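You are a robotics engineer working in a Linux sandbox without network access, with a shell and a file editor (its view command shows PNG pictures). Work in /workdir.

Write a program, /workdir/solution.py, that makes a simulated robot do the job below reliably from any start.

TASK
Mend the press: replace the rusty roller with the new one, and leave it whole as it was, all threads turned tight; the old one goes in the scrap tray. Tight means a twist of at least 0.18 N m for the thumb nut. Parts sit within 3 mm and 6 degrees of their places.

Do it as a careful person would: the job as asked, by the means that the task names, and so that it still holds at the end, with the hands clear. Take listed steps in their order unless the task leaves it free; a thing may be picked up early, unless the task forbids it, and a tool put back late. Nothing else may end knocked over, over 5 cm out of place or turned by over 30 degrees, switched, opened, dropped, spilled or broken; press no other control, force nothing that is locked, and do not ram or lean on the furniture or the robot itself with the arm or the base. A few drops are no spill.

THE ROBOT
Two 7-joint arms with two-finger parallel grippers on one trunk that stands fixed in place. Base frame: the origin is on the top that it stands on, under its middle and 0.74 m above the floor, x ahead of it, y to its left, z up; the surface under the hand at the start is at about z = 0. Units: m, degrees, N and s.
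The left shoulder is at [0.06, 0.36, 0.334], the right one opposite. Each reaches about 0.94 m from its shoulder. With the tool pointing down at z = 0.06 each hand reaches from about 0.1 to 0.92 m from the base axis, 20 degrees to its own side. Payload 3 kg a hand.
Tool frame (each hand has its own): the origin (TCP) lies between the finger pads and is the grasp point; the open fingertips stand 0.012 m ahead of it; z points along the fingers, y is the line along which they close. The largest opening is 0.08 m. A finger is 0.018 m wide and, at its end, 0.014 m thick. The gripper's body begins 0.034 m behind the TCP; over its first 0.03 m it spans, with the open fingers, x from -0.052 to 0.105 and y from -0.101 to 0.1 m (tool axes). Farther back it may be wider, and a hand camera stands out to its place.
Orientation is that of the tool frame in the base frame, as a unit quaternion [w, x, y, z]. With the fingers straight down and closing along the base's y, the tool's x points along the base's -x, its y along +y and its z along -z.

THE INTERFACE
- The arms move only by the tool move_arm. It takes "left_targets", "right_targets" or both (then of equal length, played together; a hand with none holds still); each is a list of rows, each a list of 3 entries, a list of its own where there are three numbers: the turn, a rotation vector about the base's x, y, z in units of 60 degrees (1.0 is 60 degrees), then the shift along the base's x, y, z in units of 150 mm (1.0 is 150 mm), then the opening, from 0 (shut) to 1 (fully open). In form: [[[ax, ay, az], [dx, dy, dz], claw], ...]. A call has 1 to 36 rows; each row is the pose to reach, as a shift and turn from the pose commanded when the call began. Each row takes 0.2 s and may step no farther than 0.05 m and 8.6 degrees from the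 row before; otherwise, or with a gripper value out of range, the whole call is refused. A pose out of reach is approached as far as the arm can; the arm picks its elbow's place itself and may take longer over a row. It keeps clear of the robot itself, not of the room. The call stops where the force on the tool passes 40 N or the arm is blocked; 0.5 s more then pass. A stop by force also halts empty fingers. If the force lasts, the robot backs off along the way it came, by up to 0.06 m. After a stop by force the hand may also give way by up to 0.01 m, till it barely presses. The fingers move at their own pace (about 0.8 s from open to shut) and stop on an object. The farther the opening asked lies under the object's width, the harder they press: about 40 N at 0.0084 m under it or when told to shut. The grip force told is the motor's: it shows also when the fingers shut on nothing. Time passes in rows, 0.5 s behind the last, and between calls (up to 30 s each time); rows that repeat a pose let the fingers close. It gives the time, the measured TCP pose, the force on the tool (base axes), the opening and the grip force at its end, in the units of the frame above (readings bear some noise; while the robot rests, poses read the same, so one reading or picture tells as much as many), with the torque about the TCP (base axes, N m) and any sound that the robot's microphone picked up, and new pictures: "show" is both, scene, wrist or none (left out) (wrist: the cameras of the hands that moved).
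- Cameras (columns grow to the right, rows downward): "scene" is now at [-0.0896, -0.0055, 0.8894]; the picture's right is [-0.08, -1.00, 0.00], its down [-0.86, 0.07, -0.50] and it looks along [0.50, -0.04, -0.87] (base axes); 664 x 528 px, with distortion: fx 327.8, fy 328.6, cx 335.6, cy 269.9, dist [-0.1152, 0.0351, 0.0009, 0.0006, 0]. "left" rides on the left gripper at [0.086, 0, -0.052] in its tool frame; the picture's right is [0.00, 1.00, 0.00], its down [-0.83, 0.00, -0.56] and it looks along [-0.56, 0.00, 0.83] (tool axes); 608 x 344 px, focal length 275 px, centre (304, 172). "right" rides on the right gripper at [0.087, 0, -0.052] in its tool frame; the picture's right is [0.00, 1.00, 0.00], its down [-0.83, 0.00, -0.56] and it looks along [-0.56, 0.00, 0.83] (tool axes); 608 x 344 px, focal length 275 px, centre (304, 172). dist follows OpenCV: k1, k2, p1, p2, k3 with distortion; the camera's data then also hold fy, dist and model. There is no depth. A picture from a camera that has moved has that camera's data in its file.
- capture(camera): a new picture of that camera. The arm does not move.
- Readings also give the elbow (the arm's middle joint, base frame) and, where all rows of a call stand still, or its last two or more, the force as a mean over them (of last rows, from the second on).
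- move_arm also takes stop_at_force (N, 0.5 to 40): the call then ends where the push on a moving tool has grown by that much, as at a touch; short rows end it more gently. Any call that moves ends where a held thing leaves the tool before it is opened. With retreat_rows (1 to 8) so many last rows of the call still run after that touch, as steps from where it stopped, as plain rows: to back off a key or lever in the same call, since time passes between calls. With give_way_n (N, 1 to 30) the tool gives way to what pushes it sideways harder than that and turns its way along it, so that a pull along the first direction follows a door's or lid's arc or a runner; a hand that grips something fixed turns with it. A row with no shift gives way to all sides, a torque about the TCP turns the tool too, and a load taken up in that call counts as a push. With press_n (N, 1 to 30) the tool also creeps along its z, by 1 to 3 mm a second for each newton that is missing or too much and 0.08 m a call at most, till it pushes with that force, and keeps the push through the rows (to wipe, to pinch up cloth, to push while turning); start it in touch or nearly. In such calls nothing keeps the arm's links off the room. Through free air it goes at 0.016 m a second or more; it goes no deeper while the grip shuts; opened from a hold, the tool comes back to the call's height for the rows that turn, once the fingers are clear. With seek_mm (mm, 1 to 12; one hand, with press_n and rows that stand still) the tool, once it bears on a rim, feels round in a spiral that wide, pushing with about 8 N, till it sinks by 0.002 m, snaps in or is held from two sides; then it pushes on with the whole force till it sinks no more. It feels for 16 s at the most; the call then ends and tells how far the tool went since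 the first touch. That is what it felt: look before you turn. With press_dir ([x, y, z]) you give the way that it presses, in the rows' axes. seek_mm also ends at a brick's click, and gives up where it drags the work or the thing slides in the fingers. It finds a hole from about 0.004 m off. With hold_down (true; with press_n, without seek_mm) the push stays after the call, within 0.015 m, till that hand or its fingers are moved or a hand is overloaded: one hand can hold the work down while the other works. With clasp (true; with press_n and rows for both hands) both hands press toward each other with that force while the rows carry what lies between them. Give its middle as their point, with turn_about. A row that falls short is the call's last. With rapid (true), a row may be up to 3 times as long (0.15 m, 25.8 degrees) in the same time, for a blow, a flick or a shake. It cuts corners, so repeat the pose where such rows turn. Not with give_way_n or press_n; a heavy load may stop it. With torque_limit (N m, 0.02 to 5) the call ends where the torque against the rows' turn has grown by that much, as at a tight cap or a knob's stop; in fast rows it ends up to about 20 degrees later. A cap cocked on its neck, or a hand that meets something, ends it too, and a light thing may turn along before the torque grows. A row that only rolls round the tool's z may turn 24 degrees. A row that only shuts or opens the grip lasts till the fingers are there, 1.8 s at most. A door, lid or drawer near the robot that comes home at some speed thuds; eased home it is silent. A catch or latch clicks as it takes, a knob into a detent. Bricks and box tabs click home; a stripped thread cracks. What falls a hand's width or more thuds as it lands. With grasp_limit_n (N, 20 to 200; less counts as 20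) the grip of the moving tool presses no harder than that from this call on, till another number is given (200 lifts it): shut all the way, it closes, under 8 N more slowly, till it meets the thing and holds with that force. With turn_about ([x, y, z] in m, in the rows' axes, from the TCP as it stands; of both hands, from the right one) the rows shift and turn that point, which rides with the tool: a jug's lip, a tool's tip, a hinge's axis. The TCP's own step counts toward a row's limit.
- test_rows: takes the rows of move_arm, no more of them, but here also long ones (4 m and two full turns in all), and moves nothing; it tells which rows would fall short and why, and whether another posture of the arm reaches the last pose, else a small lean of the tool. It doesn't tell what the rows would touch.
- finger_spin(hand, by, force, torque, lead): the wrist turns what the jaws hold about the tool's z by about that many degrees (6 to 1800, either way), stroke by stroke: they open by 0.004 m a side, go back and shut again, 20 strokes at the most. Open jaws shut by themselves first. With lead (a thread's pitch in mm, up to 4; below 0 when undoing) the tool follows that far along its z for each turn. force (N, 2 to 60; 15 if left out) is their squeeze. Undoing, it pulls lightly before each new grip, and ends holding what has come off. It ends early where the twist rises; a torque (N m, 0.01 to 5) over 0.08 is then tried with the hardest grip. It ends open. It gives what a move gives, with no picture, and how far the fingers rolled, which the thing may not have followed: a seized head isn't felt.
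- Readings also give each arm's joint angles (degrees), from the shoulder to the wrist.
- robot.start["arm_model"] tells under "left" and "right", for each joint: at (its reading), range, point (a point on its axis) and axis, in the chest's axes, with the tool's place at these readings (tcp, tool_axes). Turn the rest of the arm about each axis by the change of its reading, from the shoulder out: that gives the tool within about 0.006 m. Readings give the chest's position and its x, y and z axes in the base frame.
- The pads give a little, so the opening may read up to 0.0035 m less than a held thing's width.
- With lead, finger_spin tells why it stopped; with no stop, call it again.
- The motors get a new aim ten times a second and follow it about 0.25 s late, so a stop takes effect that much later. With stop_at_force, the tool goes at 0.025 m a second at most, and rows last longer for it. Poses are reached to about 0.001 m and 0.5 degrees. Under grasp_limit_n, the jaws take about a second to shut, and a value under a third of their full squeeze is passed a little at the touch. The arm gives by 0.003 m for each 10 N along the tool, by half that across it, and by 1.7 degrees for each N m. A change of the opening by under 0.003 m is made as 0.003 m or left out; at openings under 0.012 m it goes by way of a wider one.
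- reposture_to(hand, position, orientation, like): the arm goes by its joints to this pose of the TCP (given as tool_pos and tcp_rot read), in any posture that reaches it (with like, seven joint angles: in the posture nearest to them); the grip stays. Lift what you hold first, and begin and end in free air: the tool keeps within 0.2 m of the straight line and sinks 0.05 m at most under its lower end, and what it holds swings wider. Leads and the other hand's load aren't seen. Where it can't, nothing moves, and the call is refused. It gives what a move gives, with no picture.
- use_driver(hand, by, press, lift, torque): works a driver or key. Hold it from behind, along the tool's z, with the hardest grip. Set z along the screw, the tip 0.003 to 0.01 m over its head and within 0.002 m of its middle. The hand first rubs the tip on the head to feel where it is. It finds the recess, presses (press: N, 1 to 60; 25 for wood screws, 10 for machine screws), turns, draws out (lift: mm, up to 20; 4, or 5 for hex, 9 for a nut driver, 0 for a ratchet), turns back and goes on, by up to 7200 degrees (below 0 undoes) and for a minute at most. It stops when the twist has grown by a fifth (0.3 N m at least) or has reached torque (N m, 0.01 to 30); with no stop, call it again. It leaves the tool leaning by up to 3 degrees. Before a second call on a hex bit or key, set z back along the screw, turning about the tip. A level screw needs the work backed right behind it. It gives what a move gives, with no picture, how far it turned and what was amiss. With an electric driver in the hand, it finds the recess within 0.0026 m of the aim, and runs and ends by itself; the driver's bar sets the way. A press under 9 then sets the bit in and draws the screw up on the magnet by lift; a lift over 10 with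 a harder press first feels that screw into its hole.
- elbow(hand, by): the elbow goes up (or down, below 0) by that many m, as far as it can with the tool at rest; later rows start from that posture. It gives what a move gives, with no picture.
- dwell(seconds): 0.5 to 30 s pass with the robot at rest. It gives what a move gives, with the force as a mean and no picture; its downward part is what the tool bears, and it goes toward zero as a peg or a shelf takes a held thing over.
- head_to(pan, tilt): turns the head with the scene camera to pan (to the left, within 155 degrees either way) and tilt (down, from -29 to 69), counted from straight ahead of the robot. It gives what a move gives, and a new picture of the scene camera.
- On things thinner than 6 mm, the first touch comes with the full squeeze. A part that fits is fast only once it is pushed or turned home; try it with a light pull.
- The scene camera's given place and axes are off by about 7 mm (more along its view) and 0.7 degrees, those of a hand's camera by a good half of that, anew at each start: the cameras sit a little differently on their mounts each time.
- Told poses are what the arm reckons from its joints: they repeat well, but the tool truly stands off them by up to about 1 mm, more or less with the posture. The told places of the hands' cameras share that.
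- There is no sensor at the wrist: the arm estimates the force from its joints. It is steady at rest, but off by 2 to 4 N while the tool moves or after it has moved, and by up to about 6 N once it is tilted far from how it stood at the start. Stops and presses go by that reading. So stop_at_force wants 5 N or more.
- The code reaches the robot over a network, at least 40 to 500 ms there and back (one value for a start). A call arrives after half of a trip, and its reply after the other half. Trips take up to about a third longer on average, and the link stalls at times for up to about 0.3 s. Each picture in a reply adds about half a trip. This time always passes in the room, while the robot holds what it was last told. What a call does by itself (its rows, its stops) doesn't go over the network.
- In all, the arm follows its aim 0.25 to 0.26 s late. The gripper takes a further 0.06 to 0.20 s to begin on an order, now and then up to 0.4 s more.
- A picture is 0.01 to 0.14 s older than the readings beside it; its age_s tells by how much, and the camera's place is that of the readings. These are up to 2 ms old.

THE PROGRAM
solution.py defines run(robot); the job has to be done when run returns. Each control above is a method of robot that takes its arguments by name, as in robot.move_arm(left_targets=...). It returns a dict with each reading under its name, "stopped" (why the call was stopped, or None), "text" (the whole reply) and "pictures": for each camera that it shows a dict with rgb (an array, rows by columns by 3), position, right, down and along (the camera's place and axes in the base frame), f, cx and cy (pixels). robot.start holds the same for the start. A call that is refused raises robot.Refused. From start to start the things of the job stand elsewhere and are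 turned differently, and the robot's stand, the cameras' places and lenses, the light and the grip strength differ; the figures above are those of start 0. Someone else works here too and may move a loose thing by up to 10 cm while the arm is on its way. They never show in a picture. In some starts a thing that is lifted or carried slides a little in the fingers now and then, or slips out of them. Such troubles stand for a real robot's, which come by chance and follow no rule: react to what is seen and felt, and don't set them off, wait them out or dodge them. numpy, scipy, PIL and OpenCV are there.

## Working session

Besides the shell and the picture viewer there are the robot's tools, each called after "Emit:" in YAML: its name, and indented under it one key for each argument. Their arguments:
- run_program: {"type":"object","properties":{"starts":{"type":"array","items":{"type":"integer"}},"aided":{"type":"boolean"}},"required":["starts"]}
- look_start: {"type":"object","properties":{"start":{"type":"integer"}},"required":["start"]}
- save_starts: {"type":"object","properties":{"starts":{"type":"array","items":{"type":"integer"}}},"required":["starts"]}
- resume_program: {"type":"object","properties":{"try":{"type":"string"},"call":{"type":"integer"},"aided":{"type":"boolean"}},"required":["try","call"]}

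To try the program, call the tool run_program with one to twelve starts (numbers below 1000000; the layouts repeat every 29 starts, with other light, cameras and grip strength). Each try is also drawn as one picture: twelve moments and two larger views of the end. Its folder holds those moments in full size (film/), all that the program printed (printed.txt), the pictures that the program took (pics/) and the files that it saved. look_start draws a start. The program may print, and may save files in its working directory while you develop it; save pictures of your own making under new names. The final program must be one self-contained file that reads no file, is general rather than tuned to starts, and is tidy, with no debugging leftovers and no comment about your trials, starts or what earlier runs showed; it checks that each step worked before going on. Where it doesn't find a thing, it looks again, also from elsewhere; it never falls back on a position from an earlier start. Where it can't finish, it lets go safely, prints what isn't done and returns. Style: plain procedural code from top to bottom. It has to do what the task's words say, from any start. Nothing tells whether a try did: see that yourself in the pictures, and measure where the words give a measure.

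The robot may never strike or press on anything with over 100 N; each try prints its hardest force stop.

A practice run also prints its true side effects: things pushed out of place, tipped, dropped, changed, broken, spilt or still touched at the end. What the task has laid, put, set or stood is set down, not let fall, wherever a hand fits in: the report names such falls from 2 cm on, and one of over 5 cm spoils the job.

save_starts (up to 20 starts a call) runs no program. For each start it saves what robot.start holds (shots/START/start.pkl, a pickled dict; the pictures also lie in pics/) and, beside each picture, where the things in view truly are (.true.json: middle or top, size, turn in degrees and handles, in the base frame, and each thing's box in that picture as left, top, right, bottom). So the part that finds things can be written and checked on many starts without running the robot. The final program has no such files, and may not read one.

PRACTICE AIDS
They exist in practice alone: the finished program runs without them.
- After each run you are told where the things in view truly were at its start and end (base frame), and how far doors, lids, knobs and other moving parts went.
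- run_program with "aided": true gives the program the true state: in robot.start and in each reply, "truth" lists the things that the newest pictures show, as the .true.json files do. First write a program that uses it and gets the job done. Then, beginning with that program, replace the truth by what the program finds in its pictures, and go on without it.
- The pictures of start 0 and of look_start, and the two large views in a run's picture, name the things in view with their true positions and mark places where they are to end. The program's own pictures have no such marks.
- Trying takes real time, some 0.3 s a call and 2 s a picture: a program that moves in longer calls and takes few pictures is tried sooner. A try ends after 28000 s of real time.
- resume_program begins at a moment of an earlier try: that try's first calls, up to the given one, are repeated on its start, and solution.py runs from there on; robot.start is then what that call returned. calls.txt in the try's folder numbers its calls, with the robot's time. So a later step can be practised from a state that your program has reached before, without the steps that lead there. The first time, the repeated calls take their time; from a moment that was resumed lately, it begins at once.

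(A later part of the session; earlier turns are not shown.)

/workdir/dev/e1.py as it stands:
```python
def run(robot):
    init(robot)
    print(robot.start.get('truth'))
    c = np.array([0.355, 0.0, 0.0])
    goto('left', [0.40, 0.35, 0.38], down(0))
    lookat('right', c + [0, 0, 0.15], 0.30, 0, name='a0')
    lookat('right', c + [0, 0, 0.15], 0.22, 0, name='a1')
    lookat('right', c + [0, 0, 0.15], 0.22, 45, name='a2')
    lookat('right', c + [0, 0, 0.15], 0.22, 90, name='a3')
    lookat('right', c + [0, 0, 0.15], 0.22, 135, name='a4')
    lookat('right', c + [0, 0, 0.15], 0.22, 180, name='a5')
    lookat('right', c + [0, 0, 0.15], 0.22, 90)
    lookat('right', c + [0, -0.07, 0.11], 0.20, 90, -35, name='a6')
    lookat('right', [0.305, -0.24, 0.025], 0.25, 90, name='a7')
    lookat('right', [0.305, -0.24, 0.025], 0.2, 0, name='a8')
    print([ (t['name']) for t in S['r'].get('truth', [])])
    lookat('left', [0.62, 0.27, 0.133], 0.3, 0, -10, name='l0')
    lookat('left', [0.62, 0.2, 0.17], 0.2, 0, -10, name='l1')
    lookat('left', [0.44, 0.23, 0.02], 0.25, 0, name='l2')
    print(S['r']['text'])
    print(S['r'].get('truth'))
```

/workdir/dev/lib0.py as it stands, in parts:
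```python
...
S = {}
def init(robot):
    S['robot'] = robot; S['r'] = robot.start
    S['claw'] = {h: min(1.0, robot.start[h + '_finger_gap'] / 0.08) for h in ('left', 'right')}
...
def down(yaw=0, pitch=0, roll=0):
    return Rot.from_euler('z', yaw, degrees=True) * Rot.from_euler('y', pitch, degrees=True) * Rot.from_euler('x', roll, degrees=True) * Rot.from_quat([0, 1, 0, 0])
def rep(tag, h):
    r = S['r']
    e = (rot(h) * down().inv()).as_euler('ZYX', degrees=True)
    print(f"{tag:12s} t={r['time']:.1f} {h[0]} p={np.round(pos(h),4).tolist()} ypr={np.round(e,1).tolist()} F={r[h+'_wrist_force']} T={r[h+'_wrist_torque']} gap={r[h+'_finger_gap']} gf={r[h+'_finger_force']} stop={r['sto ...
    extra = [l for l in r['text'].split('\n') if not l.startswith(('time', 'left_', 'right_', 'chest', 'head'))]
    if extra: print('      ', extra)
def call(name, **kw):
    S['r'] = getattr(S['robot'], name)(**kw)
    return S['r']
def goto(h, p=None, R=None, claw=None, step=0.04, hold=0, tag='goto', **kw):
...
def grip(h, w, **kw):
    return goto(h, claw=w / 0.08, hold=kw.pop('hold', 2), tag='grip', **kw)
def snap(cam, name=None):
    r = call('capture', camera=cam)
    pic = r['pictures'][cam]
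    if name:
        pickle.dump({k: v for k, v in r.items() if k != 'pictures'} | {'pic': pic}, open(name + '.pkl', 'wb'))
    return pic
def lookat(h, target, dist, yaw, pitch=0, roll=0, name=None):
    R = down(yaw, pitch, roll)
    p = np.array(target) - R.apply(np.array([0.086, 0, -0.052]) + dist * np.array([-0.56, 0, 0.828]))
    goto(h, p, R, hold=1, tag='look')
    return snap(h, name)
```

Emit:
run_program:
  starts: [0]
  aided: true

```text
start 0: the program crashed; ended at 5 s after 3 calls; force stops 0; side effects: none; picture: runs/002_start0/film.png
truly, at the start (base frame, m): new roller middle [0.305, -0.24, 0.025], turned -90.0 degrees; top cover middle [0.355, 0.0, 0.156], turned -90.0 degrees; press scrap top [0.44, 0.23, 0.013], turned -90.0 degrees; leaflet middle [0.618, 0.27, 0.133], turned -90.0 degrees; scrap tray middle [0.44, 0.23, 0.023], turned -90.0 degrees
truly, at the end (base frame, m): new roller middle [0.305, -0.24, 0.025], turned -90.0 degrees; top cover middle [0.355, 0.0, 0.156], turned -90.0 degrees; press scrap top [0.44, 0.23, 0.013], turned -90.0 degrees; press crank middle [0.355, -0.012, 0.062], turned to -0.0 degrees (shut 0.0, open 360.0); die press frame middle [0.355, 0.0, 0.081], turned -90.0 degrees; project board middle [0.355, 0.0, 0.008], turned -90.0 degrees; leaflet middle [0.618, 0.27, 0.133], turned -90.0 degrees; scrap tray middle [0.44, 0.23, 0.023], turned -90.0 degrees
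truly, parts that move: press crank turns from 0 (shut) to 360 (open) degrees: -0 at the start, -0 to -0 on the way, -0 at the end
[{'name': 'new roller', 'centre': [0.305, -0.24, 0.025], 'size': [0.138, 0.032, 0.032], 'yaw': -90.0, 'tilt': 11, 'foot_top_z': [0.006, 0.044]}, {'name': 'top cover', 'centre': [0.355, 0.0, 0.156], 'size': [0.155, 0.075, 0.05], 'yaw': -90.0, 'tilt': 0, 'foot_top_z': [0.131, 0.181]}, {'name': 'press scrap', 'top': [0.44, 0.23, 0.013], 'size': [0.174, 0.074], 'yaw': -90.0}, {'name': 'leaflet', 'centre': [0.618, 0.27, 0.133], 'size': [0.42, 0.193, 0.265], 'yaw': -90.0, 'tilt': 0, 'foot_top_z': [0.0, 0.265]}, {'name': 'scrap tray', 'centre': [0.44, 0.23, 0.023], 'size': [0.18, 0.08, 0.028], 'yaw': -90.0, 'tilt': 0, 'foot_top_z': [0.009, 0.037]}]
goto         t=1.8 l p=[0.3993, 0.3497, 0.3798] ypr=[0.0, -0.1, -0.2] F=[0.7, -0.9, 0.1] T=[0.3, 0.12, -0.04] gap=0.0801 gf=0.1 stop=None j=[6.3, -40.0, -3.9, 148.3, -2.5, 71.6, 4.1]
       ["left joints allow a turn about the tool's z of: [270.0, -180.0]"]
look         t=5.2 r p=[0.273, 0.0002, 0.3467] ypr=[0.0, -0.1, -0.1] F=[0.5, -0.3, 0.9] T=[-0.08, 0.11, 0.11] gap=0.0801 gf=0.0 stop=None j=[24.1, -27.6, 32.1, 140.1, 15.6, 64.6, 46.4]
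       ["right joints allow a turn about the tool's z of: [100.0, -270.0]"]
Traceback (most recent call last):
  File "solution.py", line 52, in run
    lookat('right', c + [0, 0, 0.15], 0.22, 0, name='a1')
    ~~~~~~^^^^^^^^^^^^^^^^^^^^^^^^^^^^^^^^^^^^^^^^^^^^^^^
  File "solution.py", line 44, in lookat
    goto(h, p, R, hold=1, tag='look')
    ~~~~^^^^^^^^^^^^^^^^^^^^^^^^^^^^^
  File "solution.py", line 25, in goto
    d = np.zeros(3) if p is None else np.array(p, float) - pos(h)
                                                           ~~~^^^
  File "solution.py", line 8, in pos
    def pos(h): return np.array(S['r'][h + '_tool_pos'], float)
                                ~~~~~~^^^^^^^^^^^^^^^^^
KeyError: 'right_tool_pos'
```

```bash
cd /workdir/dev && python3 - <<'EOF'
s=open('lib0.py').read()
s=s.replace("r = call('capture', camera=cam)","r = S['robot'].capture(camera=cam); S['truth'] = r.get('truth')")
s=s.replace("{k: v for k, v in r.items() if k != 'pictures'} | {'pic': pic}","{k: v for k, v in S['r'].items() if k != 'pictures'} | {'pic': pic, 'truth': r.get('truth')}")
s=s.replace("'chest', 'head'))]","'chest', 'head', 'left joints', 'right joints'))]")
open('lib0.py','w').write(s)
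EOF
sed -i "s/    print(robot.start.get('truth'))//; /print(S\['r'\]/d; /print(\[ (t/d" e1.py; cat lib0.py e1.py > ../solution.py
```

```text
(no output)
```

Emit:
run_program:
  starts: [0]
  aided: true

```text
start 0: the program ran to its end; ended at 30 s after 27 calls; force stops 0; side effects: none; picture: runs/003_start0/film.png
truly, at the start (base frame, m): new roller middle [0.305, -0.24, 0.025], turned -90.0 degrees; top cover middle [0.355, 0.0, 0.156], turned -90.0 degrees; press scrap top [0.44, 0.23, 0.013], turned -90.0 degrees; leaflet middle [0.618, 0.27, 0.133], turned -90.0 degrees; scrap tray middle [0.44, 0.23, 0.023], turned -90.0 degrees
truly, at the end (base frame, m): new roller middle [0.305, -0.24, 0.025], turned -90.0 degrees; top cover middle [0.355, 0.0, 0.156], turned -90.0 degrees; rusty roller middle [0.355, 0.0, 0.102], turned -90.0 degrees; press scrap top [0.44, 0.23, 0.013], turned -90.0 degrees; scrap tray middle [0.44, 0.23, 0.023], turned -90.0 degrees; leaflet middle [0.618, 0.27, 0.133], turned -90.0 degrees; die press frame middle [0.355, 0.0, 0.081], turned -90.0 degrees; press crank middle [0.355, -0.012, 0.062], turned to -0.0 degrees (shut 0.0, open 360.0); woodblock middle [0.325, -0.5, 0.012], turned -85.0 degrees; project board middle [0.355, 0.0, 0.008], turned -90.0 degrees; paint middle [0.32, -0.605, 0.025], turned -90.0 degrees; tray middle [0.48, -0.55, 0.013], turned -90.0 degrees
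truly, parts that move: press crank turns from 0 (shut) to 360 (open) degrees: -0 at the start, -0 to -0 on the way, -0 at the end
0, 0.0, -0.1] F=[0.2, -0.3, -0.5] T=[0.04, 0.03, 0.03] gap=0.0801 gf=0.0 stop=None j=[20.2, -17.1, 33.6, 142.2, 11.7, 52.7, 45.4]
look         t=8.8 r p=[0.3292, -0.0265, 0.2795] ypr=[45.0, -0.1, 0.2] F=[0.2, -1.6, 0.2] T=[0.09, 0.1, 0.09] gap=0.0801 gf=0.1 stop=None j=[26.2, -18.4, 24.5, 145.0, 9.7, 52.1, -1.5]
look         t=11.0 r p=[0.355, -0.0373, 0.2807] ypr=[90.2, -0.0, 0.2] F=[0.3, 0.4, -0.1] T=[-0.12, 0.05, 0.0] gap=0.0801 gf=0.0 stop=None j=[30.6, -15.8, 16.6, 143.3, 5.9, 52.1, -47.2]
look         t=13.1 r p=[0.3808, -0.026, 0.2799] ypr=[135.0, 0.1, -0.0] F=[0.9, -0.5, 0.9] T=[0.05, 0.16, 0.07] gap=0.0801 gf=0.0 stop=None j=[34.4, -10.9, 11.6, 138.9, 2.6, 51.8, -90.7]
look         t=15.3 r p=[0.3922, -0.0003, 0.28] ypr=[-179.9, 0.1, -0.1] F=[-0.5, -1.0, -0.1] T=[0.16, -0.05, 0.06] gap=0.0801 gf=0.0 stop=None j=[37.8, -6.4, 9.4, 134.1, 1.3, 52.1, -133.8]
look         t=18.7 r p=[0.3552, -0.0367, 0.2805] ypr=[89.5, -0.1, -0.1] F=[0.5, 0.7, -1.0] T=[0.06, 0.14, 0.08] gap=0.0801 gf=0.2 stop=None j=[30.4, -15.8, 16.9, 143.4, 5.8, 51.8, -46.3]
look         t=20.7 r p=[0.3547, -0.1566, 0.1883] ypr=[90.3, -35.1, 0.1] F=[0.5, -0.4, -0.8] T=[0.08, 0.19, 0.1] gap=0.0801 gf=0.0 stop=None j=[47.9, -21.4, -19.9, 167.8, 59.5, 27.5, -114.8]
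look         t=23.2 r p=[0.3067, -0.2897, 0.1799] ypr=[90.0, -1.0, -0.2] F=[2.4, 0.8, -1.0] T=[-0.13, 0.4, 0.05] gap=0.0801 gf=0.1 stop=None j=[-38.9, -84.3, 73.2, 173.8, 73.7, 86.6, -123.0]
       ["right hand out of reach, approached as far as the arm can: row 5 (row 5: the arm would meet the robot's body; short by 0.005 m and 1.0 degrees)"]
look         t=24.1 r p=[0.3066, -0.2893, 0.1799] ypr=[89.0, -1.1, -0.2] F=[1.8, 0.2, -0.5] T=[-0.01, 0.33, 0.06] gap=0.0801 gf=0.0 stop=None j=[-39.0, -84.9, 73.4, 173.8, 74.0, 87.2, -122.0]
       ["right hand out of reach, approached as far as the arm can: row 1 (row 1: the arm would meet the robot's body; short by 0.005 m and 7.0 degrees)"]
look         t=26.0 l p=[0.5049, 0.2697, 0.312] ypr=[0.2, -9.8, -0.0] F=[0.4, -0.4, -2.3] T=[0.0, 0.1, 0.02] gap=0.0801 gf=0.0 stop=None j=[9.1, -19.4, 2.9, 145.2, -1.6, 44.5, 13.2]
look         t=27.5 l p=[0.5754, 0.1998, 0.2773] ypr=[-0.1, -10.2, 0.0] F=[-0.4, -1.0, -0.5] T=[0.12, 0.22, 0.18] gap=0.0801 gf=0.0 stop=None j=[10.6, -1.9, 7.2, 132.3, -4.4, 40.0, 20.8]
look         t=29.8 l p=[0.385, 0.2308, 0.1753] ypr=[0.1, 0.0, 0.0] F=[0.2, -1.8, -0.5] T=[0.46, 0.14, -0.05] gap=0.0801 gf=0.1 stop=None j=[14.7, -17.5, 8.0, 164.6, 4.4, 32.8, 18.7]
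```

```bash
cd /workdir; ls runs/003_start0 runs/003_start0/pics | head -80; cat > dev/mont.py <<'EOF'
import sys, pickle, numpy as np, cv2
from PIL import Image
def load(f):
    if f.endswith('.pkl'): return pickle.load(open(f,'rb'))['pic']['rgb']
    return np.array(Image.open(f).convert('RGB'))
out=sys.argv[1]; cols=int(sys.argv[2]); sc=float(sys.argv[3]); fs=sys.argv[4:]
ims=[]
for f in fs:
    a=np.ascontiguousarray(load(f)); a=cv2.resize(a,None,fx=sc,fy=sc,interpolation=cv2.INTER_CUBIC if sc>1 else cv2.INTER_AREA)
    cv2.putText(a,f.split('/')[-1][:-4],(5,15),0,0.5,(255,255,0),1); ims.append(a)
h=max(a.shape[0] for a in ims); w=max(a.shape[1] for a in ims)
W=np.zeros((h*((len(ims)+cols-1)//cols),w*cols,3),np.uint8)
for i,a in enumerate(ims): W[(i//cols)*h:(i//cols)*h+a.shape[0],(i%cols)*w:(i%cols)*w+a.shape[1]]=a
Image.fromarray(W).save(out)
EOF
R=runs/003_start0; python3 dev/mont.py v/m.png 2 1.5 $R/a[0-7].pkl; python3 dev/mont.py v/m2.png 1 2 $R/l*.pkl
```

```text
runs/003_start0:
a0.pkl
a1.pkl
a2.pkl
a3.pkl
a4.pkl
a5.pkl
a6.pkl
a7.pkl
a8.pkl
calls.txt
film
film.png
l0.pkl
l1.pkl
l2.pkl
pics
printed.txt
solution.py

runs/003_start0/pics:
000_left.json
000_left.png
000_right.json
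000_right.png
000_scene.json
000_scene.png
004_right.json
004_right.png
006_right.json
006_right.png
008_right.json
008_right.png
011_right.json
011_right.png
013_right.json
013_right.png
015_right.json
015_right.png
018_right.json
018_right.png
020_right.json
020_right.png
022_right.json
022_right.png
025_right.json
025_right.png
027_left.json
027_left.png
029_left.json
029_left.png
032_left.json
032_left.png
```

View /workdir/v/m.png

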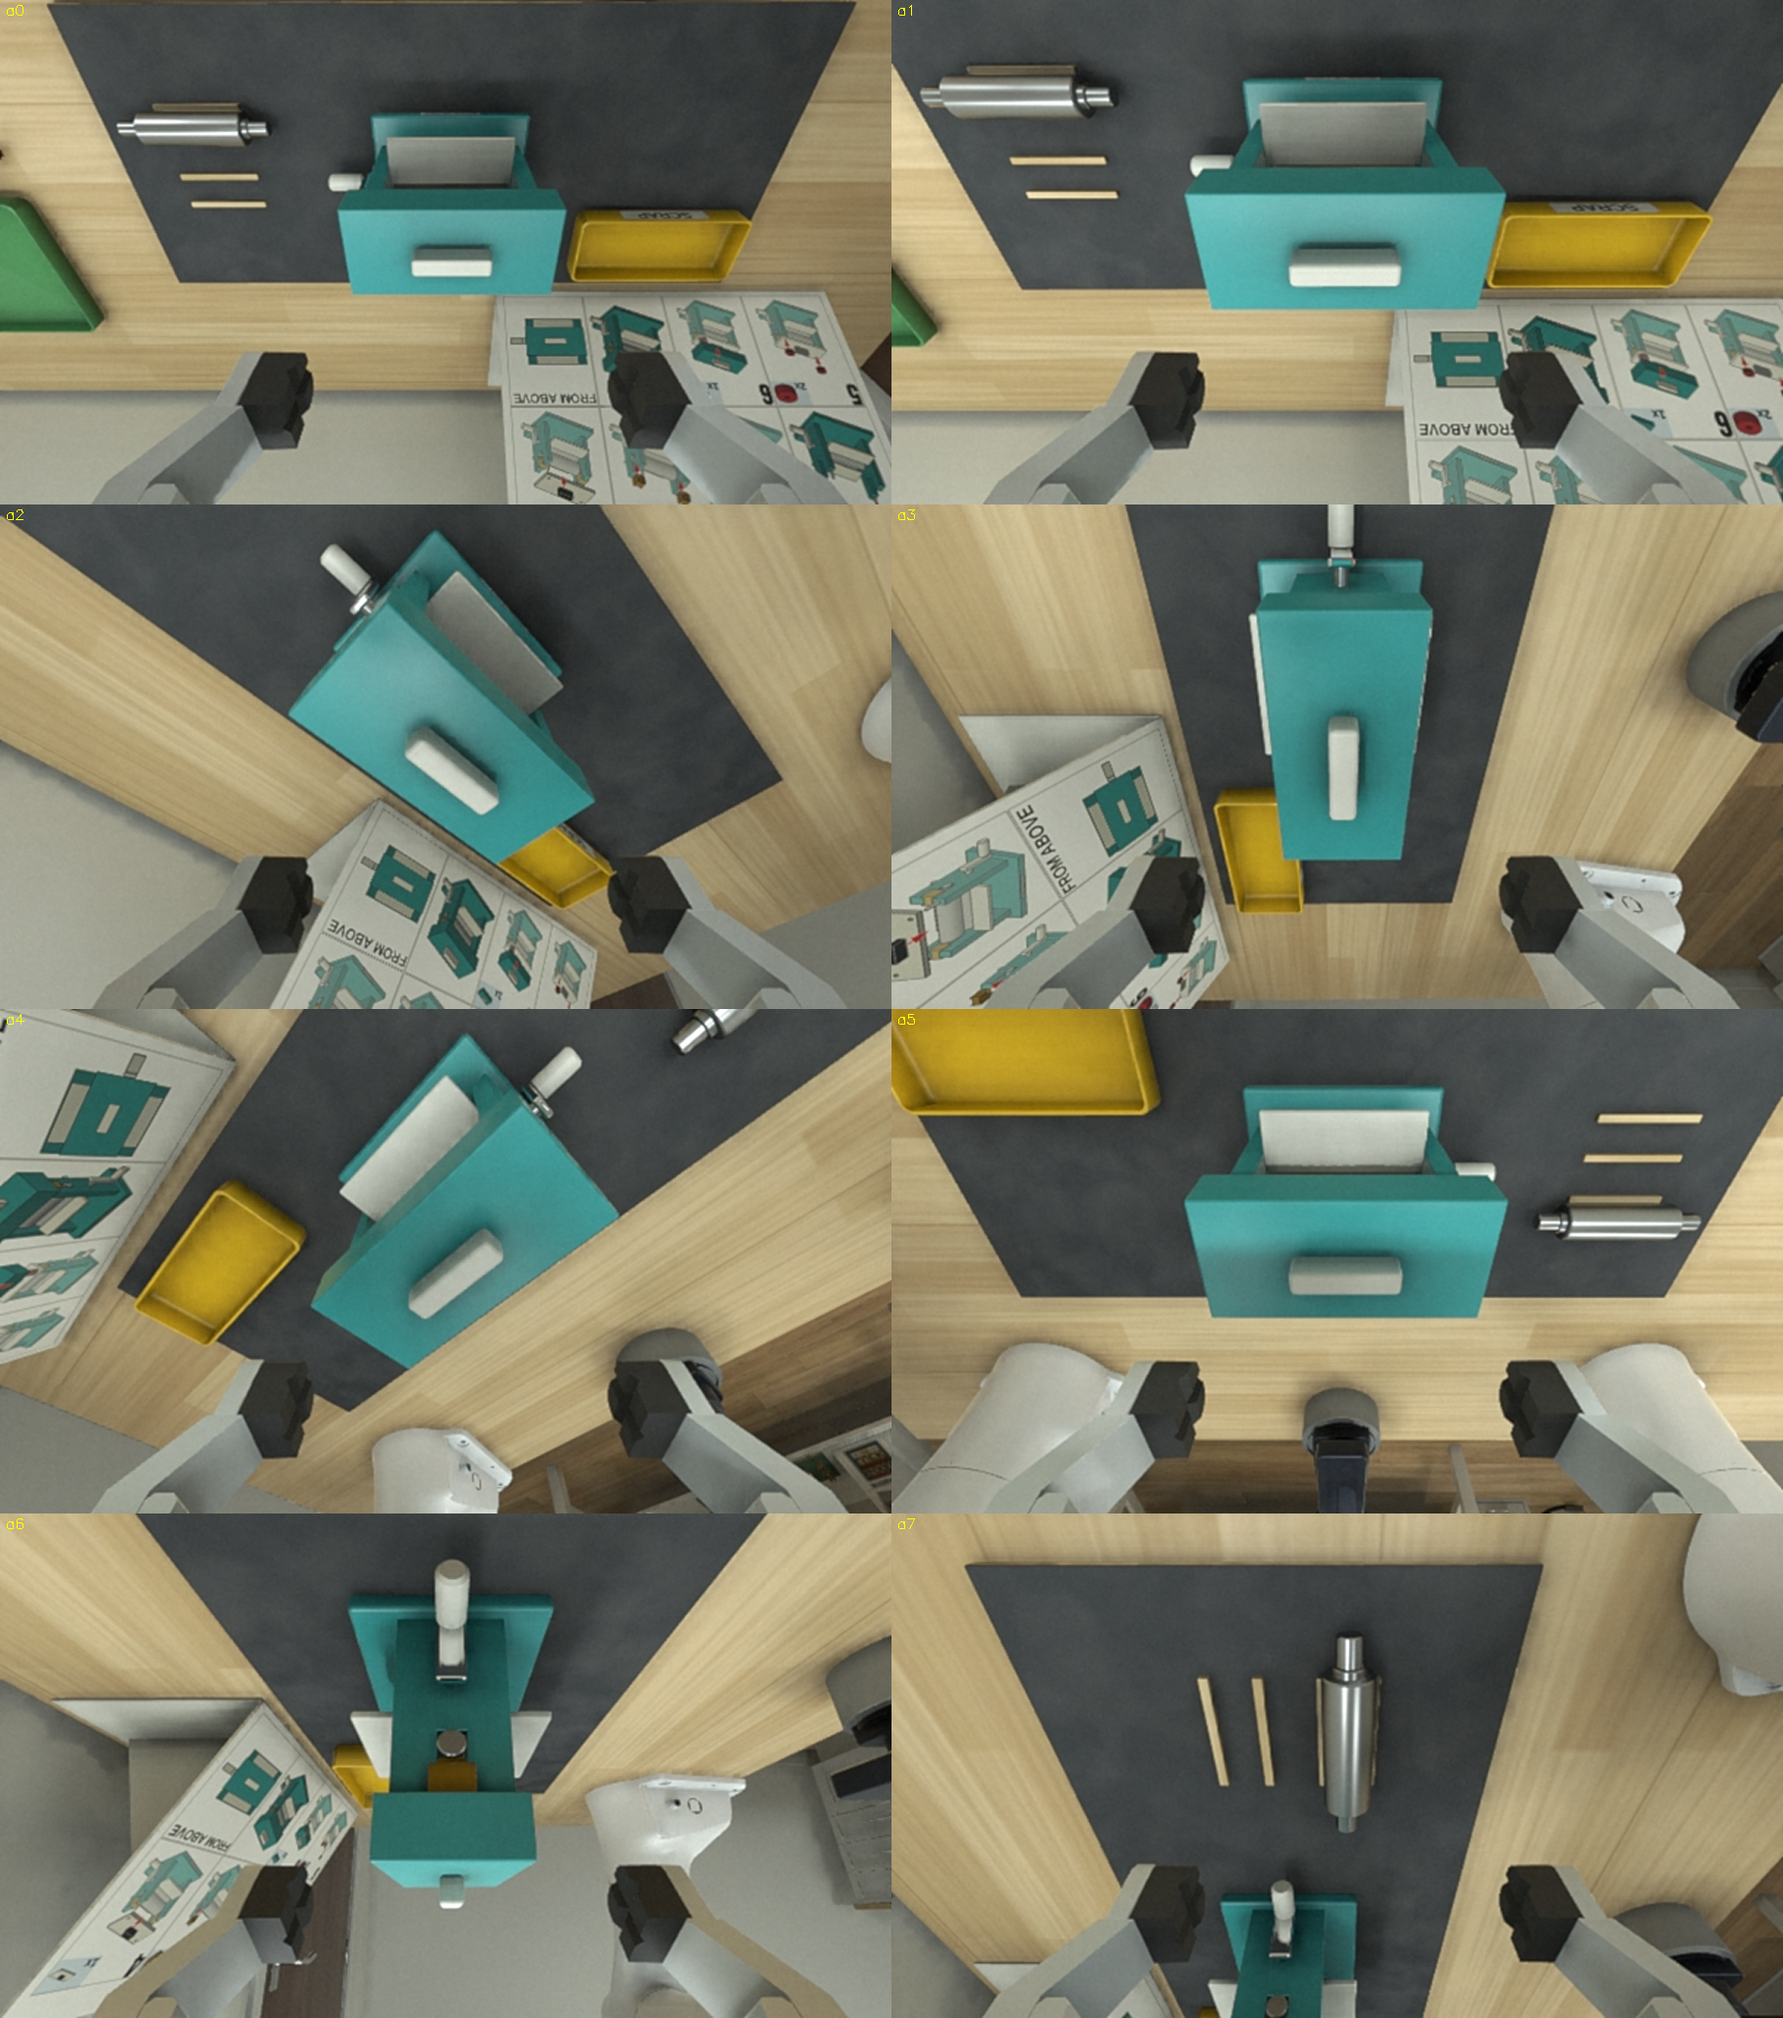

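View /workdir/v/m2.png

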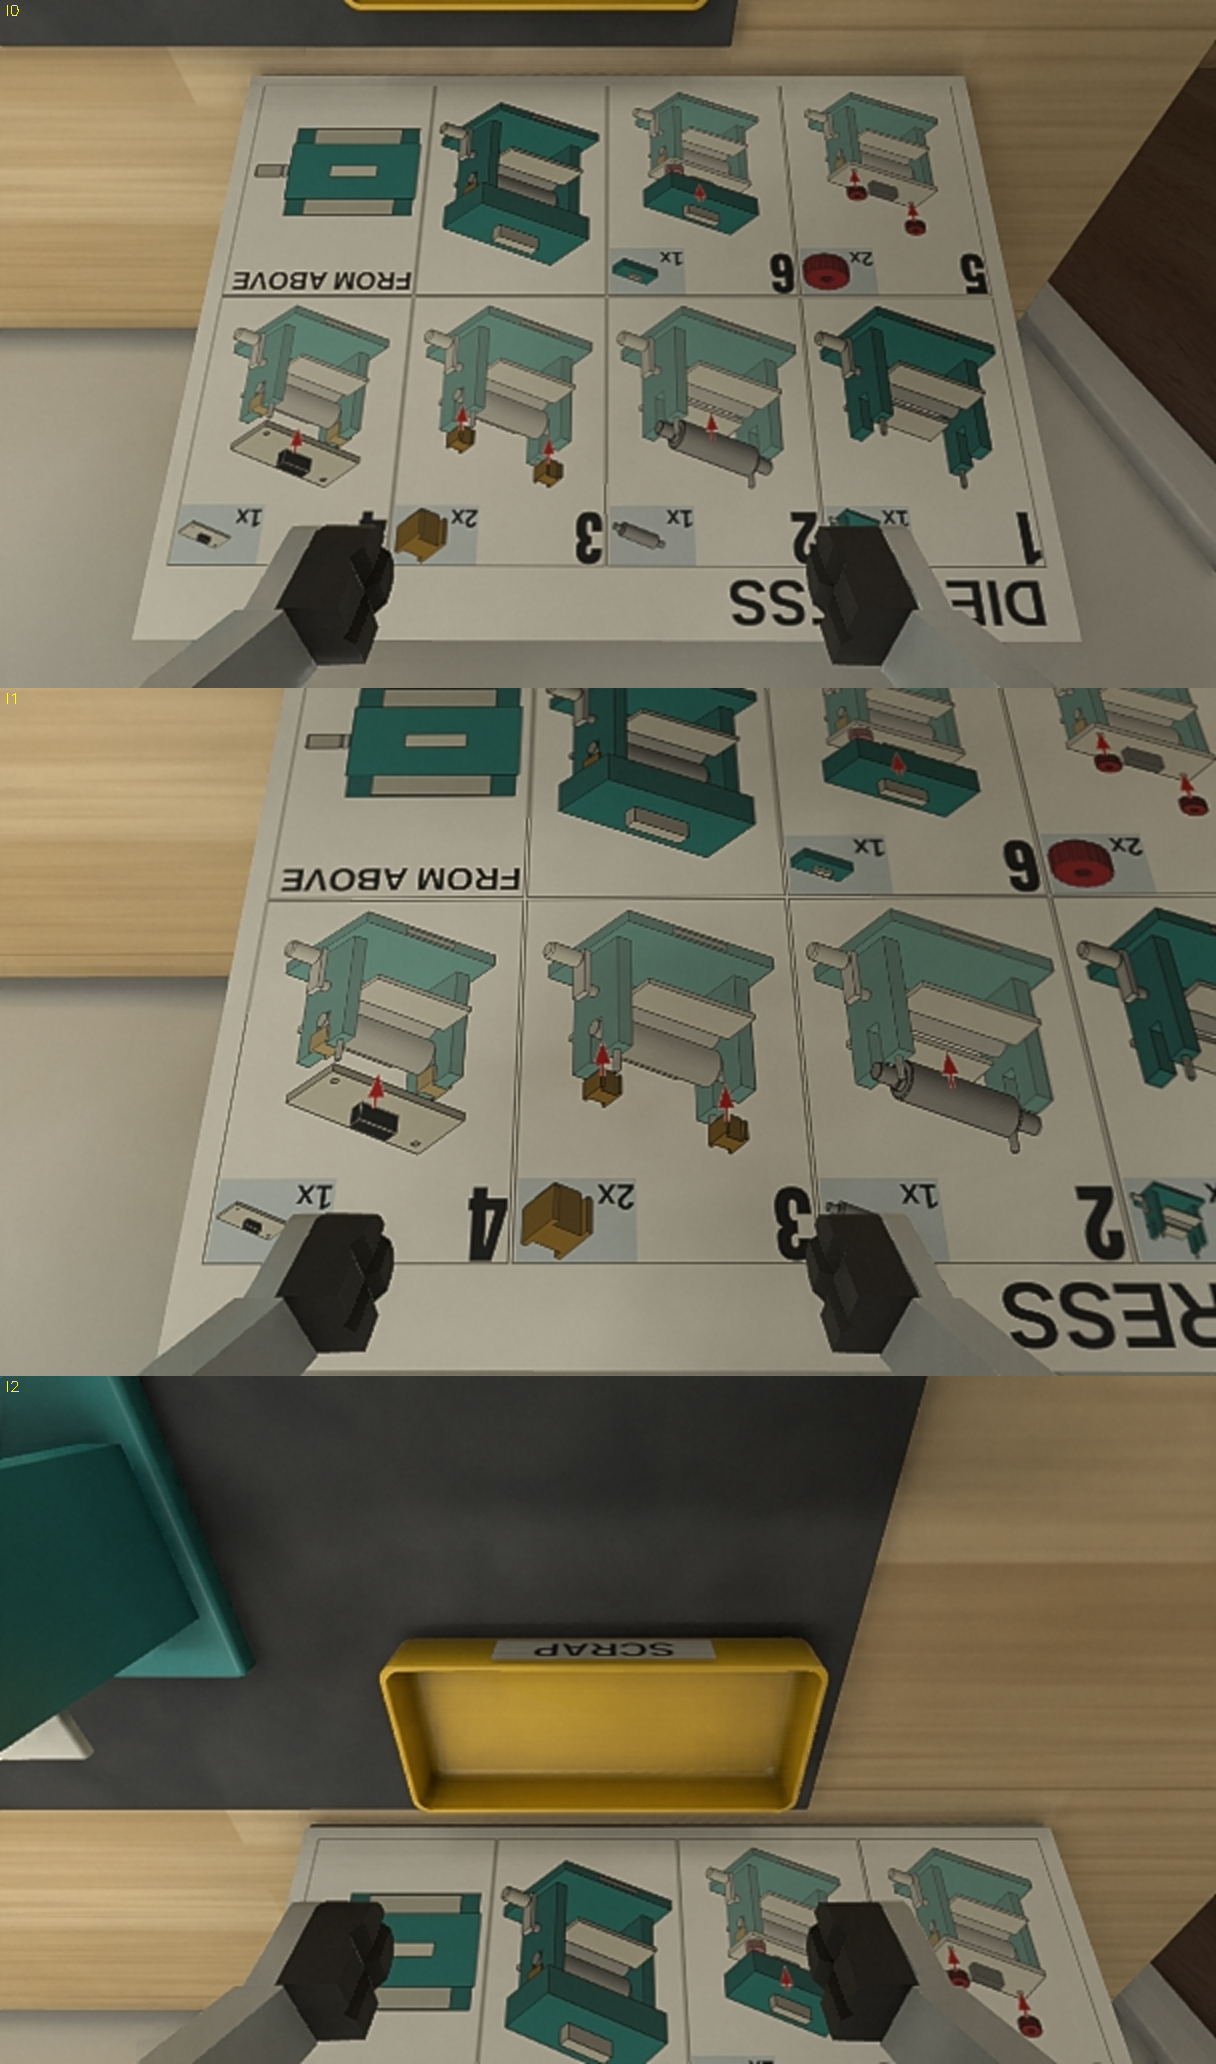

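```bash
cd /workdir/dev && cat >> lib0.py <<'EOF'
def truth(names=None):
    for t in S.get('truth') or []:
        if names is None or any(n in t['name'] for n in names): print('   T', {k: v for k, v in t.items() if k != 'box'})
EOF
cat > e2.py <<'EOF'
def run(robot):
    init(robot)
    c = np.array([0.355, 0.0, 0.0])
    h = 'right'
    goto('left', [0.35, 0.55, 0.40], down(0))
    goto(h, c + [0, 0, 0.30], down(90), claw=0.6)
    goto(h, c + [0, 0, 0.20], down(90), hold=1)
    snap(h, 'b0')
    goto(h, c + [0, 0, 0.178], down(90), hold=1, stop_at_force=8)
    grip(h, 0)
    snap(h, 'b1')
    goto(h, c + [0, 0, 0.25], down(90), step=0.015, hold=2)
    snap(h, 'b2'); truth(['cover'])
    goto(h, c + [-0.10, 0.24, 0.25], down(90))
    goto(h, c + [-0.10, 0.24, 0.07], down(90))
    goto(h, c + [-0.10, 0.24, 0.04], down(90), stop_at_force=6, step=0.003)
    grip(h, 0.04)
    goto(h, c + [-0.10, 0.24, 0.25], down(90))
    snap(h, 'b3'); truth(['cover'])
    for i, y in enumerate([0, 45, 90, 135, 180]):
        lookat(h, c + [0, 0, 0.14], 0.17, y, name='c%d' % i)
    truth(['nut', 'plate', 'block', 'bridge', 'roller', 'frame'])
    print([t['name'] for t in S['truth']])
    goto(h, c + [0, 0, 0.25], down(90))
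EOF
cat lib0.py e2.py > ../solution.py
```

```text
(no output)
```

Emit:
run_program:
  starts: [0]
  aided: true

```text
start 0: the program ran to its end; ended at 37 s after 26 calls; force stops 0; side effects: none; picture: runs/004_start0/film.png
truly, at the start (base frame, m): new roller middle [0.305, -0.24, 0.025], turned -90.0 degrees; top cover middle [0.355, 0.0, 0.156], turned -90.0 degrees; press scrap top [0.44, 0.23, 0.013], turned -90.0 degrees; leaflet middle [0.618, 0.27, 0.133], turned -90.0 degrees; scrap tray middle [0.44, 0.23, 0.023], turned -90.0 degrees
truly, at the end (base frame, m): new roller middle [0.305, -0.24, 0.025], turned -90.0 degrees; top plate middle [0.355, 0.0, 0.145], turned -90.0 degrees; top cover middle [0.255, 0.24, 0.034], turned -90.0 degrees; thumb nut middle [0.375, 0.06, 0.147], turned -90.0 degrees; thumb nut middle [0.335, -0.06, 0.147], turned -90.0 degrees; rusty roller middle [0.355, 0.0, 0.102], turned -90.0 degrees; press scrap top [0.44, 0.23, 0.013], turned -90.0 degrees; press crank middle [0.355, -0.012, 0.062], turned to -0.0 degrees (shut 0.0, open 360.0); die press frame middle [0.355, 0.0, 0.081], turned -90.0 degrees; project board middle [0.355, 0.0, 0.008], turned -90.0 degrees; scrap tray middle [0.44, 0.23, 0.023], turned -90.0 degrees; leaflet middle [0.618, 0.27, 0.133], turned -90.0 degrees
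truly, parts that move: press crank turns from 0 (shut) to 360 (open) degrees: -0 at the start, -0 to -0 on the way, -0 at the end
r p=[0.2551, 0.2403, 0.0555] ypr=[90.0, -0.2, 0.0] F=[-0.3, -1.1, -0.6] T=[0.13, 0.02, 0.04] gap=0.0395 gf=0.1 stop=None j=[50.6, 40.5, 22.0, 107.2, -23.9, 36.7, -2.8]
goto         t=21.9 r p=[0.2552, 0.2393, 0.2495] ypr=[90.0, 0.2, 0.3] F=[0.2, -0.4, 0.9] T=[0.09, 0.01, -0.01] gap=0.0395 gf=0.1 stop=None j=[44.3, 21.5, 30.5, 105.5, -12.6, 56.7, -9.9]
   T {'name': 'top cover', 'centre': [0.255, 0.24, 0.034], 'size': [0.155, 0.075, 0.05], 'yaw': -90.0, 'tilt': 0, 'foot_top_z': [0.009, 0.059]}
look         t=25.4 r p=[0.3453, 0.0007, 0.2298] ypr=[-0.3, 0.3, 0.2] F=[0.8, -1.0, -0.9] T=[0.09, 0.19, 0.06] gap=0.0395 gf=0.1 stop=None j=[32.5, -6.8, 19.1, 142.6, 3.7, 43.9, 49.1]
look         t=27.5 r p=[0.3487, -0.0065, 0.2284] ypr=[45.0, -0.2, -0.2] F=[0.2, -0.4, 0.1] T=[0.13, 0.05, 0.07] gap=0.0395 gf=0.0 stop=None j=[34.8, -7.2, 16.1, 143.5, 2.5, 43.2, 3.8]
look         t=29.8 r p=[0.3551, -0.0101, 0.2287] ypr=[90.1, -0.1, -0.1] F=[0.5, -1.1, -0.5] T=[0.09, 0.12, 0.02] gap=0.0395 gf=0.0 stop=None j=[37.0, -6.8, 12.9, 143.2, 2.2, 43.3, -41.8]
look         t=32.0 r p=[0.3613, -0.0059, 0.2285] ypr=[135.2, -0.1, 0.0] F=[-0.5, -0.7, -1.2] T=[0.1, 0.0, 0.02] gap=0.0395 gf=0.1 stop=None j=[39.2, -5.5, 10.5, 141.8, 1.6, 43.7, -86.8]
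look         t=34.1 r p=[0.3648, 0.0007, 0.2293] ypr=[-180.0, -0.1, 0.0] F=[0.6, -2.1, 0.7] T=[0.25, 0.06, 0.08] gap=0.0395 gf=0.0 stop=None j=[40.9, -4.4, 8.9, 140.4, 1.0, 44.1, -130.9]
   T {'name': 'new roller', 'centre': [0.305, -0.24, 0.025], 'size': [0.138, 0.032, 0.032], 'yaw': -90.0, 'tilt': 11, 'foot_top_z': [0.006, 0.044]}
   T {'name': 'top plate', 'centre': [0.355, 0.0, 0.145], 'size': [0.144, 0.064, 0.026], 'yaw': -90.0, 'tilt': 0, 'foot_top_z': [0.132, 0.158]}
   T {'name': 'thumb nut', 'centre': [0.375, 0.06, 0.147], 'size': [0.027, 0.027, 0.016], 'yaw': -90.0, 'tilt': 0, 'foot_top_z': [0.139, 0.155]}
   T {'name': 'thumb nut', 'centre': [0.335, -0.06, 0.147], 'size': [0.027, 0.027, 0.016], 'yaw': -90.0, 'tilt': 0, 'foot_top_z': [0.139, 0.155]}
   T {'name': 'die press frame', 'centre': [0.355, 0.0, 0.081], 'size': [0.15, 0.12, 0.144], 'yaw': -90.0, 'tilt': 0, 'foot_top_z': [0.009, 0.153]}
['new roller', 'top plate', 'top cover', 'thumb nut', 'thumb nut', 'press scrap', 'press crank', 'die press frame', 'project board', 'scrap tray', 'leaflet']
goto         t=37.3 r p=[0.3548, -0.0002, 0.25] ypr=[89.8, 0.2, -0.1] F=[1.3, 0.1, -1.0] T=[0.0, 0.18, 0.0] gap=0.0395 gf=0.0 stop=None j=[35.8, -7.8, 14.8, 140.5, 2.4, 47.3, -40.9]
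```

```bash
cd /workdir; R=runs/004_start0; head -16 $R/printed.txt | cut -c1-190; tail -5 $R/calls.txt | cut -c1-150; python3 dev/mont.py v/m.png 2 1.3 $R/b[12].pkl $R/c[0124].pkl
```

```text
goto         t=2.8 l p=[0.3493, 0.5501, 0.4001] ypr=[0.0, -0.1, -0.2] F=[0.9, -2.1, -1.0] T=[0.43, 0.04, -0.02] gap=0.0801 gf=0.1 stop=None j=[-5.8, -42.2, -22.0, 144.0, -14.8, 76.5, -19.0]
goto         t=5.8 r p=[0.3546, 0.0004, 0.2994] ypr=[90.2, 0.0, 0.0] F=[0.0, 0.1, -0.9] T=[0.05, 0.07, 0.05] gap=0.0479 gf=0.0 stop=None j=[30.2, -12.5, 20.0, 136.9, 5.2, 55.1, -43.4]
goto         t=7.2 r p=[0.3555, -0.0005, 0.2004] ypr=[90.0, 0.0, -0.2] F=[0.1, 0.3, -0.9] T=[0.03, 0.13, 0.07] gap=0.0479 gf=0.0 stop=None j=[29.6, -2.3, 21.1, 143.0, 1.2, 39.1, -40.3]
goto         t=9.1 r p=[0.3546, -0.0, 0.1779] ypr=[90.0, 0.0, -0.2] F=[0.0, -1.2, -0.9] T=[0.1, 0.08, 0.1] gap=0.0479 gf=0.0 stop=None j=[29.5, 0.8, 21.2, 143.7, -0.6, 35.5, -38.8]
grip         t=10.8 r p=[0.3545, -0.0, 0.1779] ypr=[90.0, 0.0, 0.3] F=[-0.6, -1.2, 0.1] T=[0.1, 0.05, 0.1] gap=0.0137 gf=40.5 stop=None j=[29.5, 0.8, 21.2, 143.5, 0.0, 35.9, -39.4]
goto         t=12.9 r p=[0.355, -0.0003, 0.2502] ypr=[90.0, 0.0, -0.2] F=[0.1, -0.3, -1.7] T=[0.01, 0.09, -0.05] gap=0.0137 gf=39.7 stop=None j=[29.7, -8.2, 20.8, 140.6, 3.9, 47.1, -42.3]
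   T {'name': 'top cover', 'centre': [0.355, 0.0, 0.229], 'size': [0.155, 0.075, 0.05], 'yaw': -90.0, 'tilt': 0, 'foot_top_z': [0.204, 0.254]}
goto         t=15.1 r p=[0.2553, 0.2402, 0.2496] ypr=[90.0, 0.0, -0.2] F=[-0.3, -0.7, -1.7] T=[0.16, 0.04, 0.08] gap=0.0137 gf=40.0 stop=None j=[45.0, 21.4, 29.8, 105.5, -12.7, 56.4, -9.8]
goto         t=16.7 r p=[0.2554, 0.2398, 0.0713] ypr=[90.0, -0.2, -0.1] F=[0.2, -0.1, -1.8] T=[0.03, 0.06, 0.02] gap=0.0137 gf=39.8 stop=None j=[50.1, 38.6, 22.7, 107.9, -23.2, 37.8, -3.2]
goto         t=18.7 r p=[0.2551, 0.2403, 0.0555] ypr=[90.0, -0.2, 0.0] F=[0.2, -1.4, -0.8] T=[0.16, 0.08, 0.08] gap=0.0137 gf=40.0 stop=stopped in row 7 (right hand): the force on the tool c
       ["stopped in row 7 (right hand): the force on the tool changed by as much as was asked; the commanded pose now lies on the row's line, as far along as the tool got"]
grip         t=20.3 r p=[0.2551, 0.2403, 0.0555] ypr=[90.0, -0.2, 0.0] F=[-0.3, -1.1, -0.6] T=[0.13, 0.02, 0.04] gap=0.0395 gf=0.1 stop=None j=[50.6, 40.5, 22.0, 107.2, -23.9, 36.7, -2.8]
goto         t=21.9 r p=[0.2552, 0.2393, 0.2495] ypr=[90.0, 0.2, 0.3] F=[0.2, -0.4, 0.9] T=[0.09, 0.01, -0.01] gap=0.0395 gf=0.1 stop=None j=[44.3, 21.5, 30.5, 105.5, -12.6, 56.7, -9.9]
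   T {'name': 'top cover', 'centre': [0.255, 0.24, 0.034], 'size': [0.155, 0.075, 0.05], 'yaw': -90.0, 'tilt': 0, 'foot_top_z': [0.009, 0.059]}
look         t=25.4 r p=[0.3453, 0.0007, 0.2298] ypr=[-0.3, 0.3, 0.2] F=[0.8, -1.0, -0.9] T=[0.09, 0.19, 0.06] gap=0.0395 gf=0.1 stop=None j=[32.5, -6.8, 19.1, 142.6, 3.7, 43.9, 49.1]
look         t=27.5 r p=[0.3487, -0.0065, 0.2284] ypr=[45.0, -0.2, -0.2] F=[0.2, -0.4, 0.1] T=[0.13, 0.05, 0.07] gap=0.0395 gf=0.0 stop=None j=[34.8, -7.2, 16.1, 143.5, 2.5, 43.2, 3.8]
22 32.0 s move_arm
23 32.1 s capture
24 34.1 s move_arm
25 34.2 s capture
26 37.3 s move_arm
```

View /workdir/v/m.png

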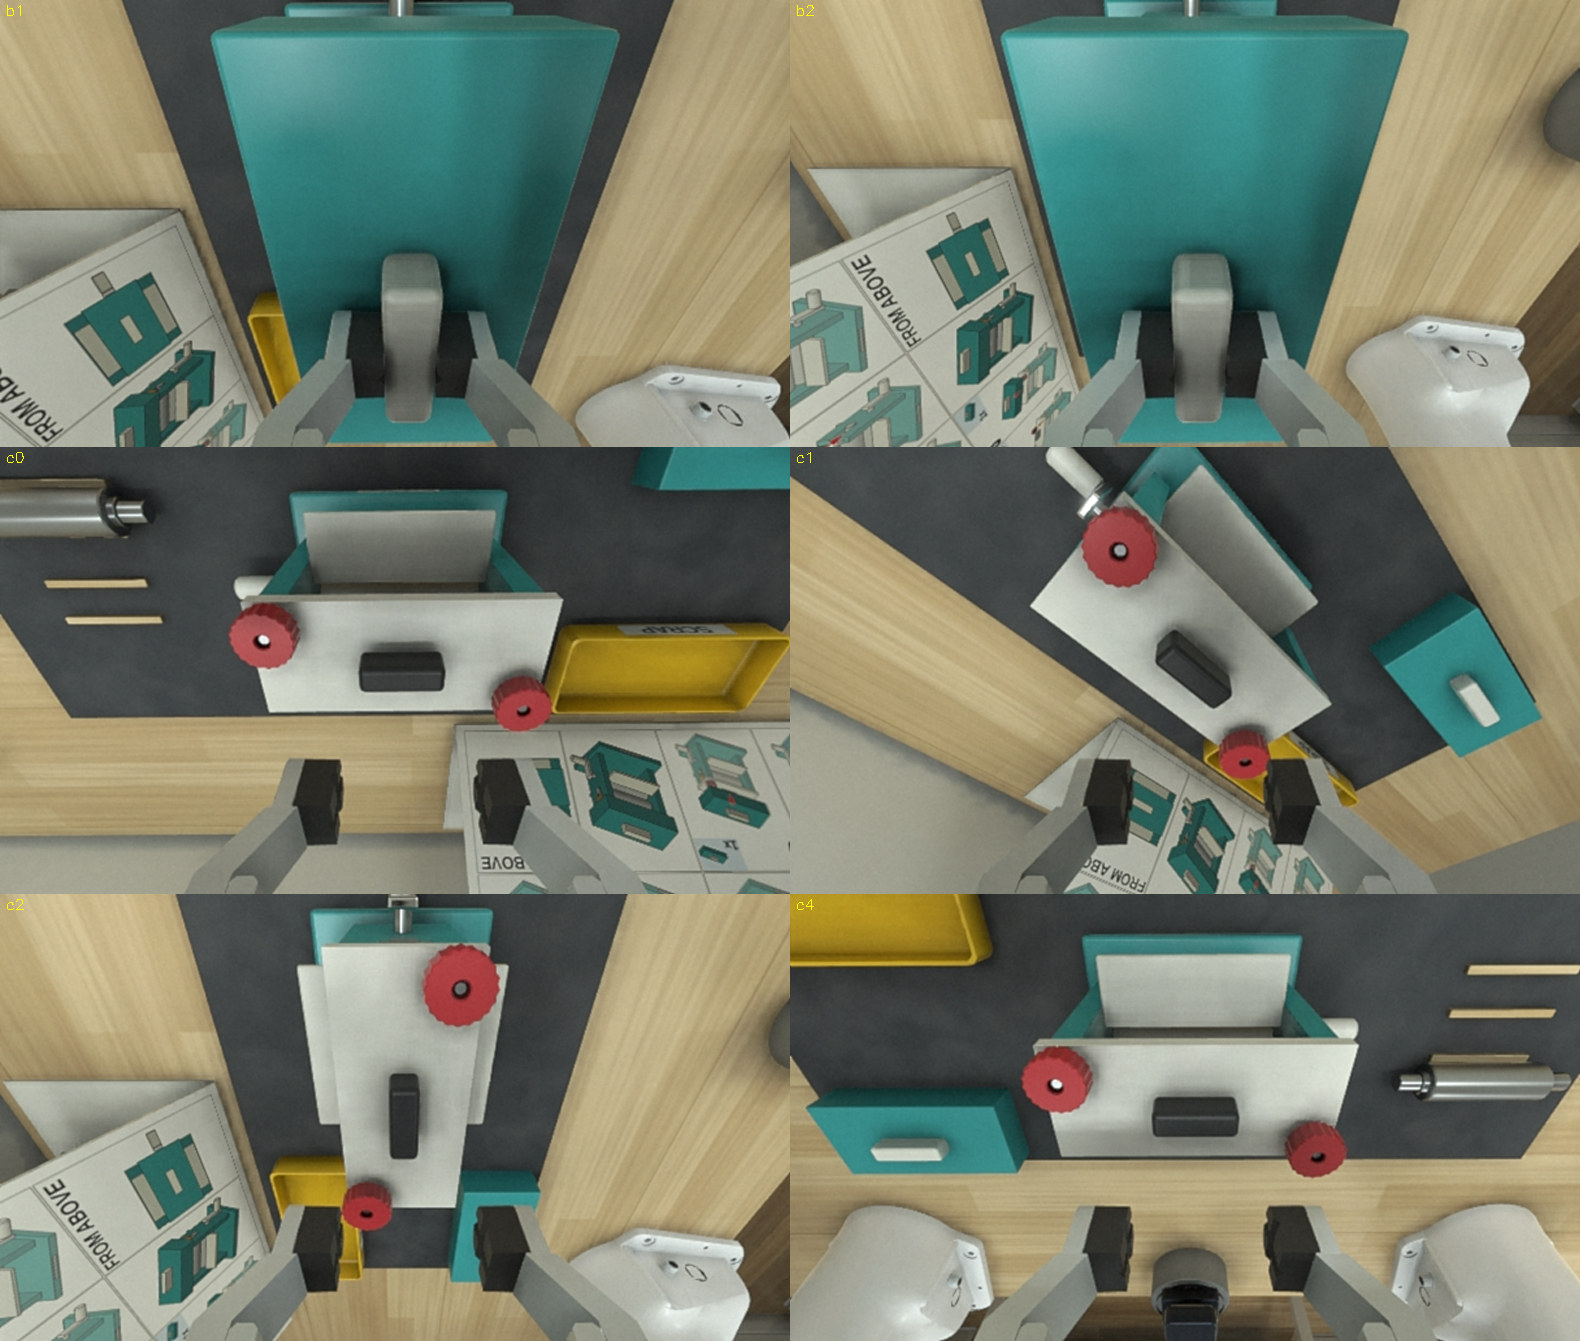

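```bash
cd /workdir/dev && cat > e3.py <<'EOF'
def run(robot):
    init(robot)
    c = np.array([0.355, 0.0, 0.0])
    h = 'right'
    n = c + [-0.02, -0.06, 0]
    goto(h, n + [0, 0, 0.19], down(90), claw=0.5, hold=1)
    goto(h, n + [0, 0, 0.153], down(90), hold=1, stop_at_force=8)
    snap(h, 'd0')
    for i in range(4):
        r = call('finger_spin', hand=h, by=-720, lead=-1.0, force=30, torque=0.6)
        rep('spin', h)
        snap(h, 'd%d' % (i + 1)); truth(['nut'])
        if r[h + '_finger_force'] > 3: break
EOF
cat lib0.py e3.py > ../solution.py
```

```text
(no output)
```

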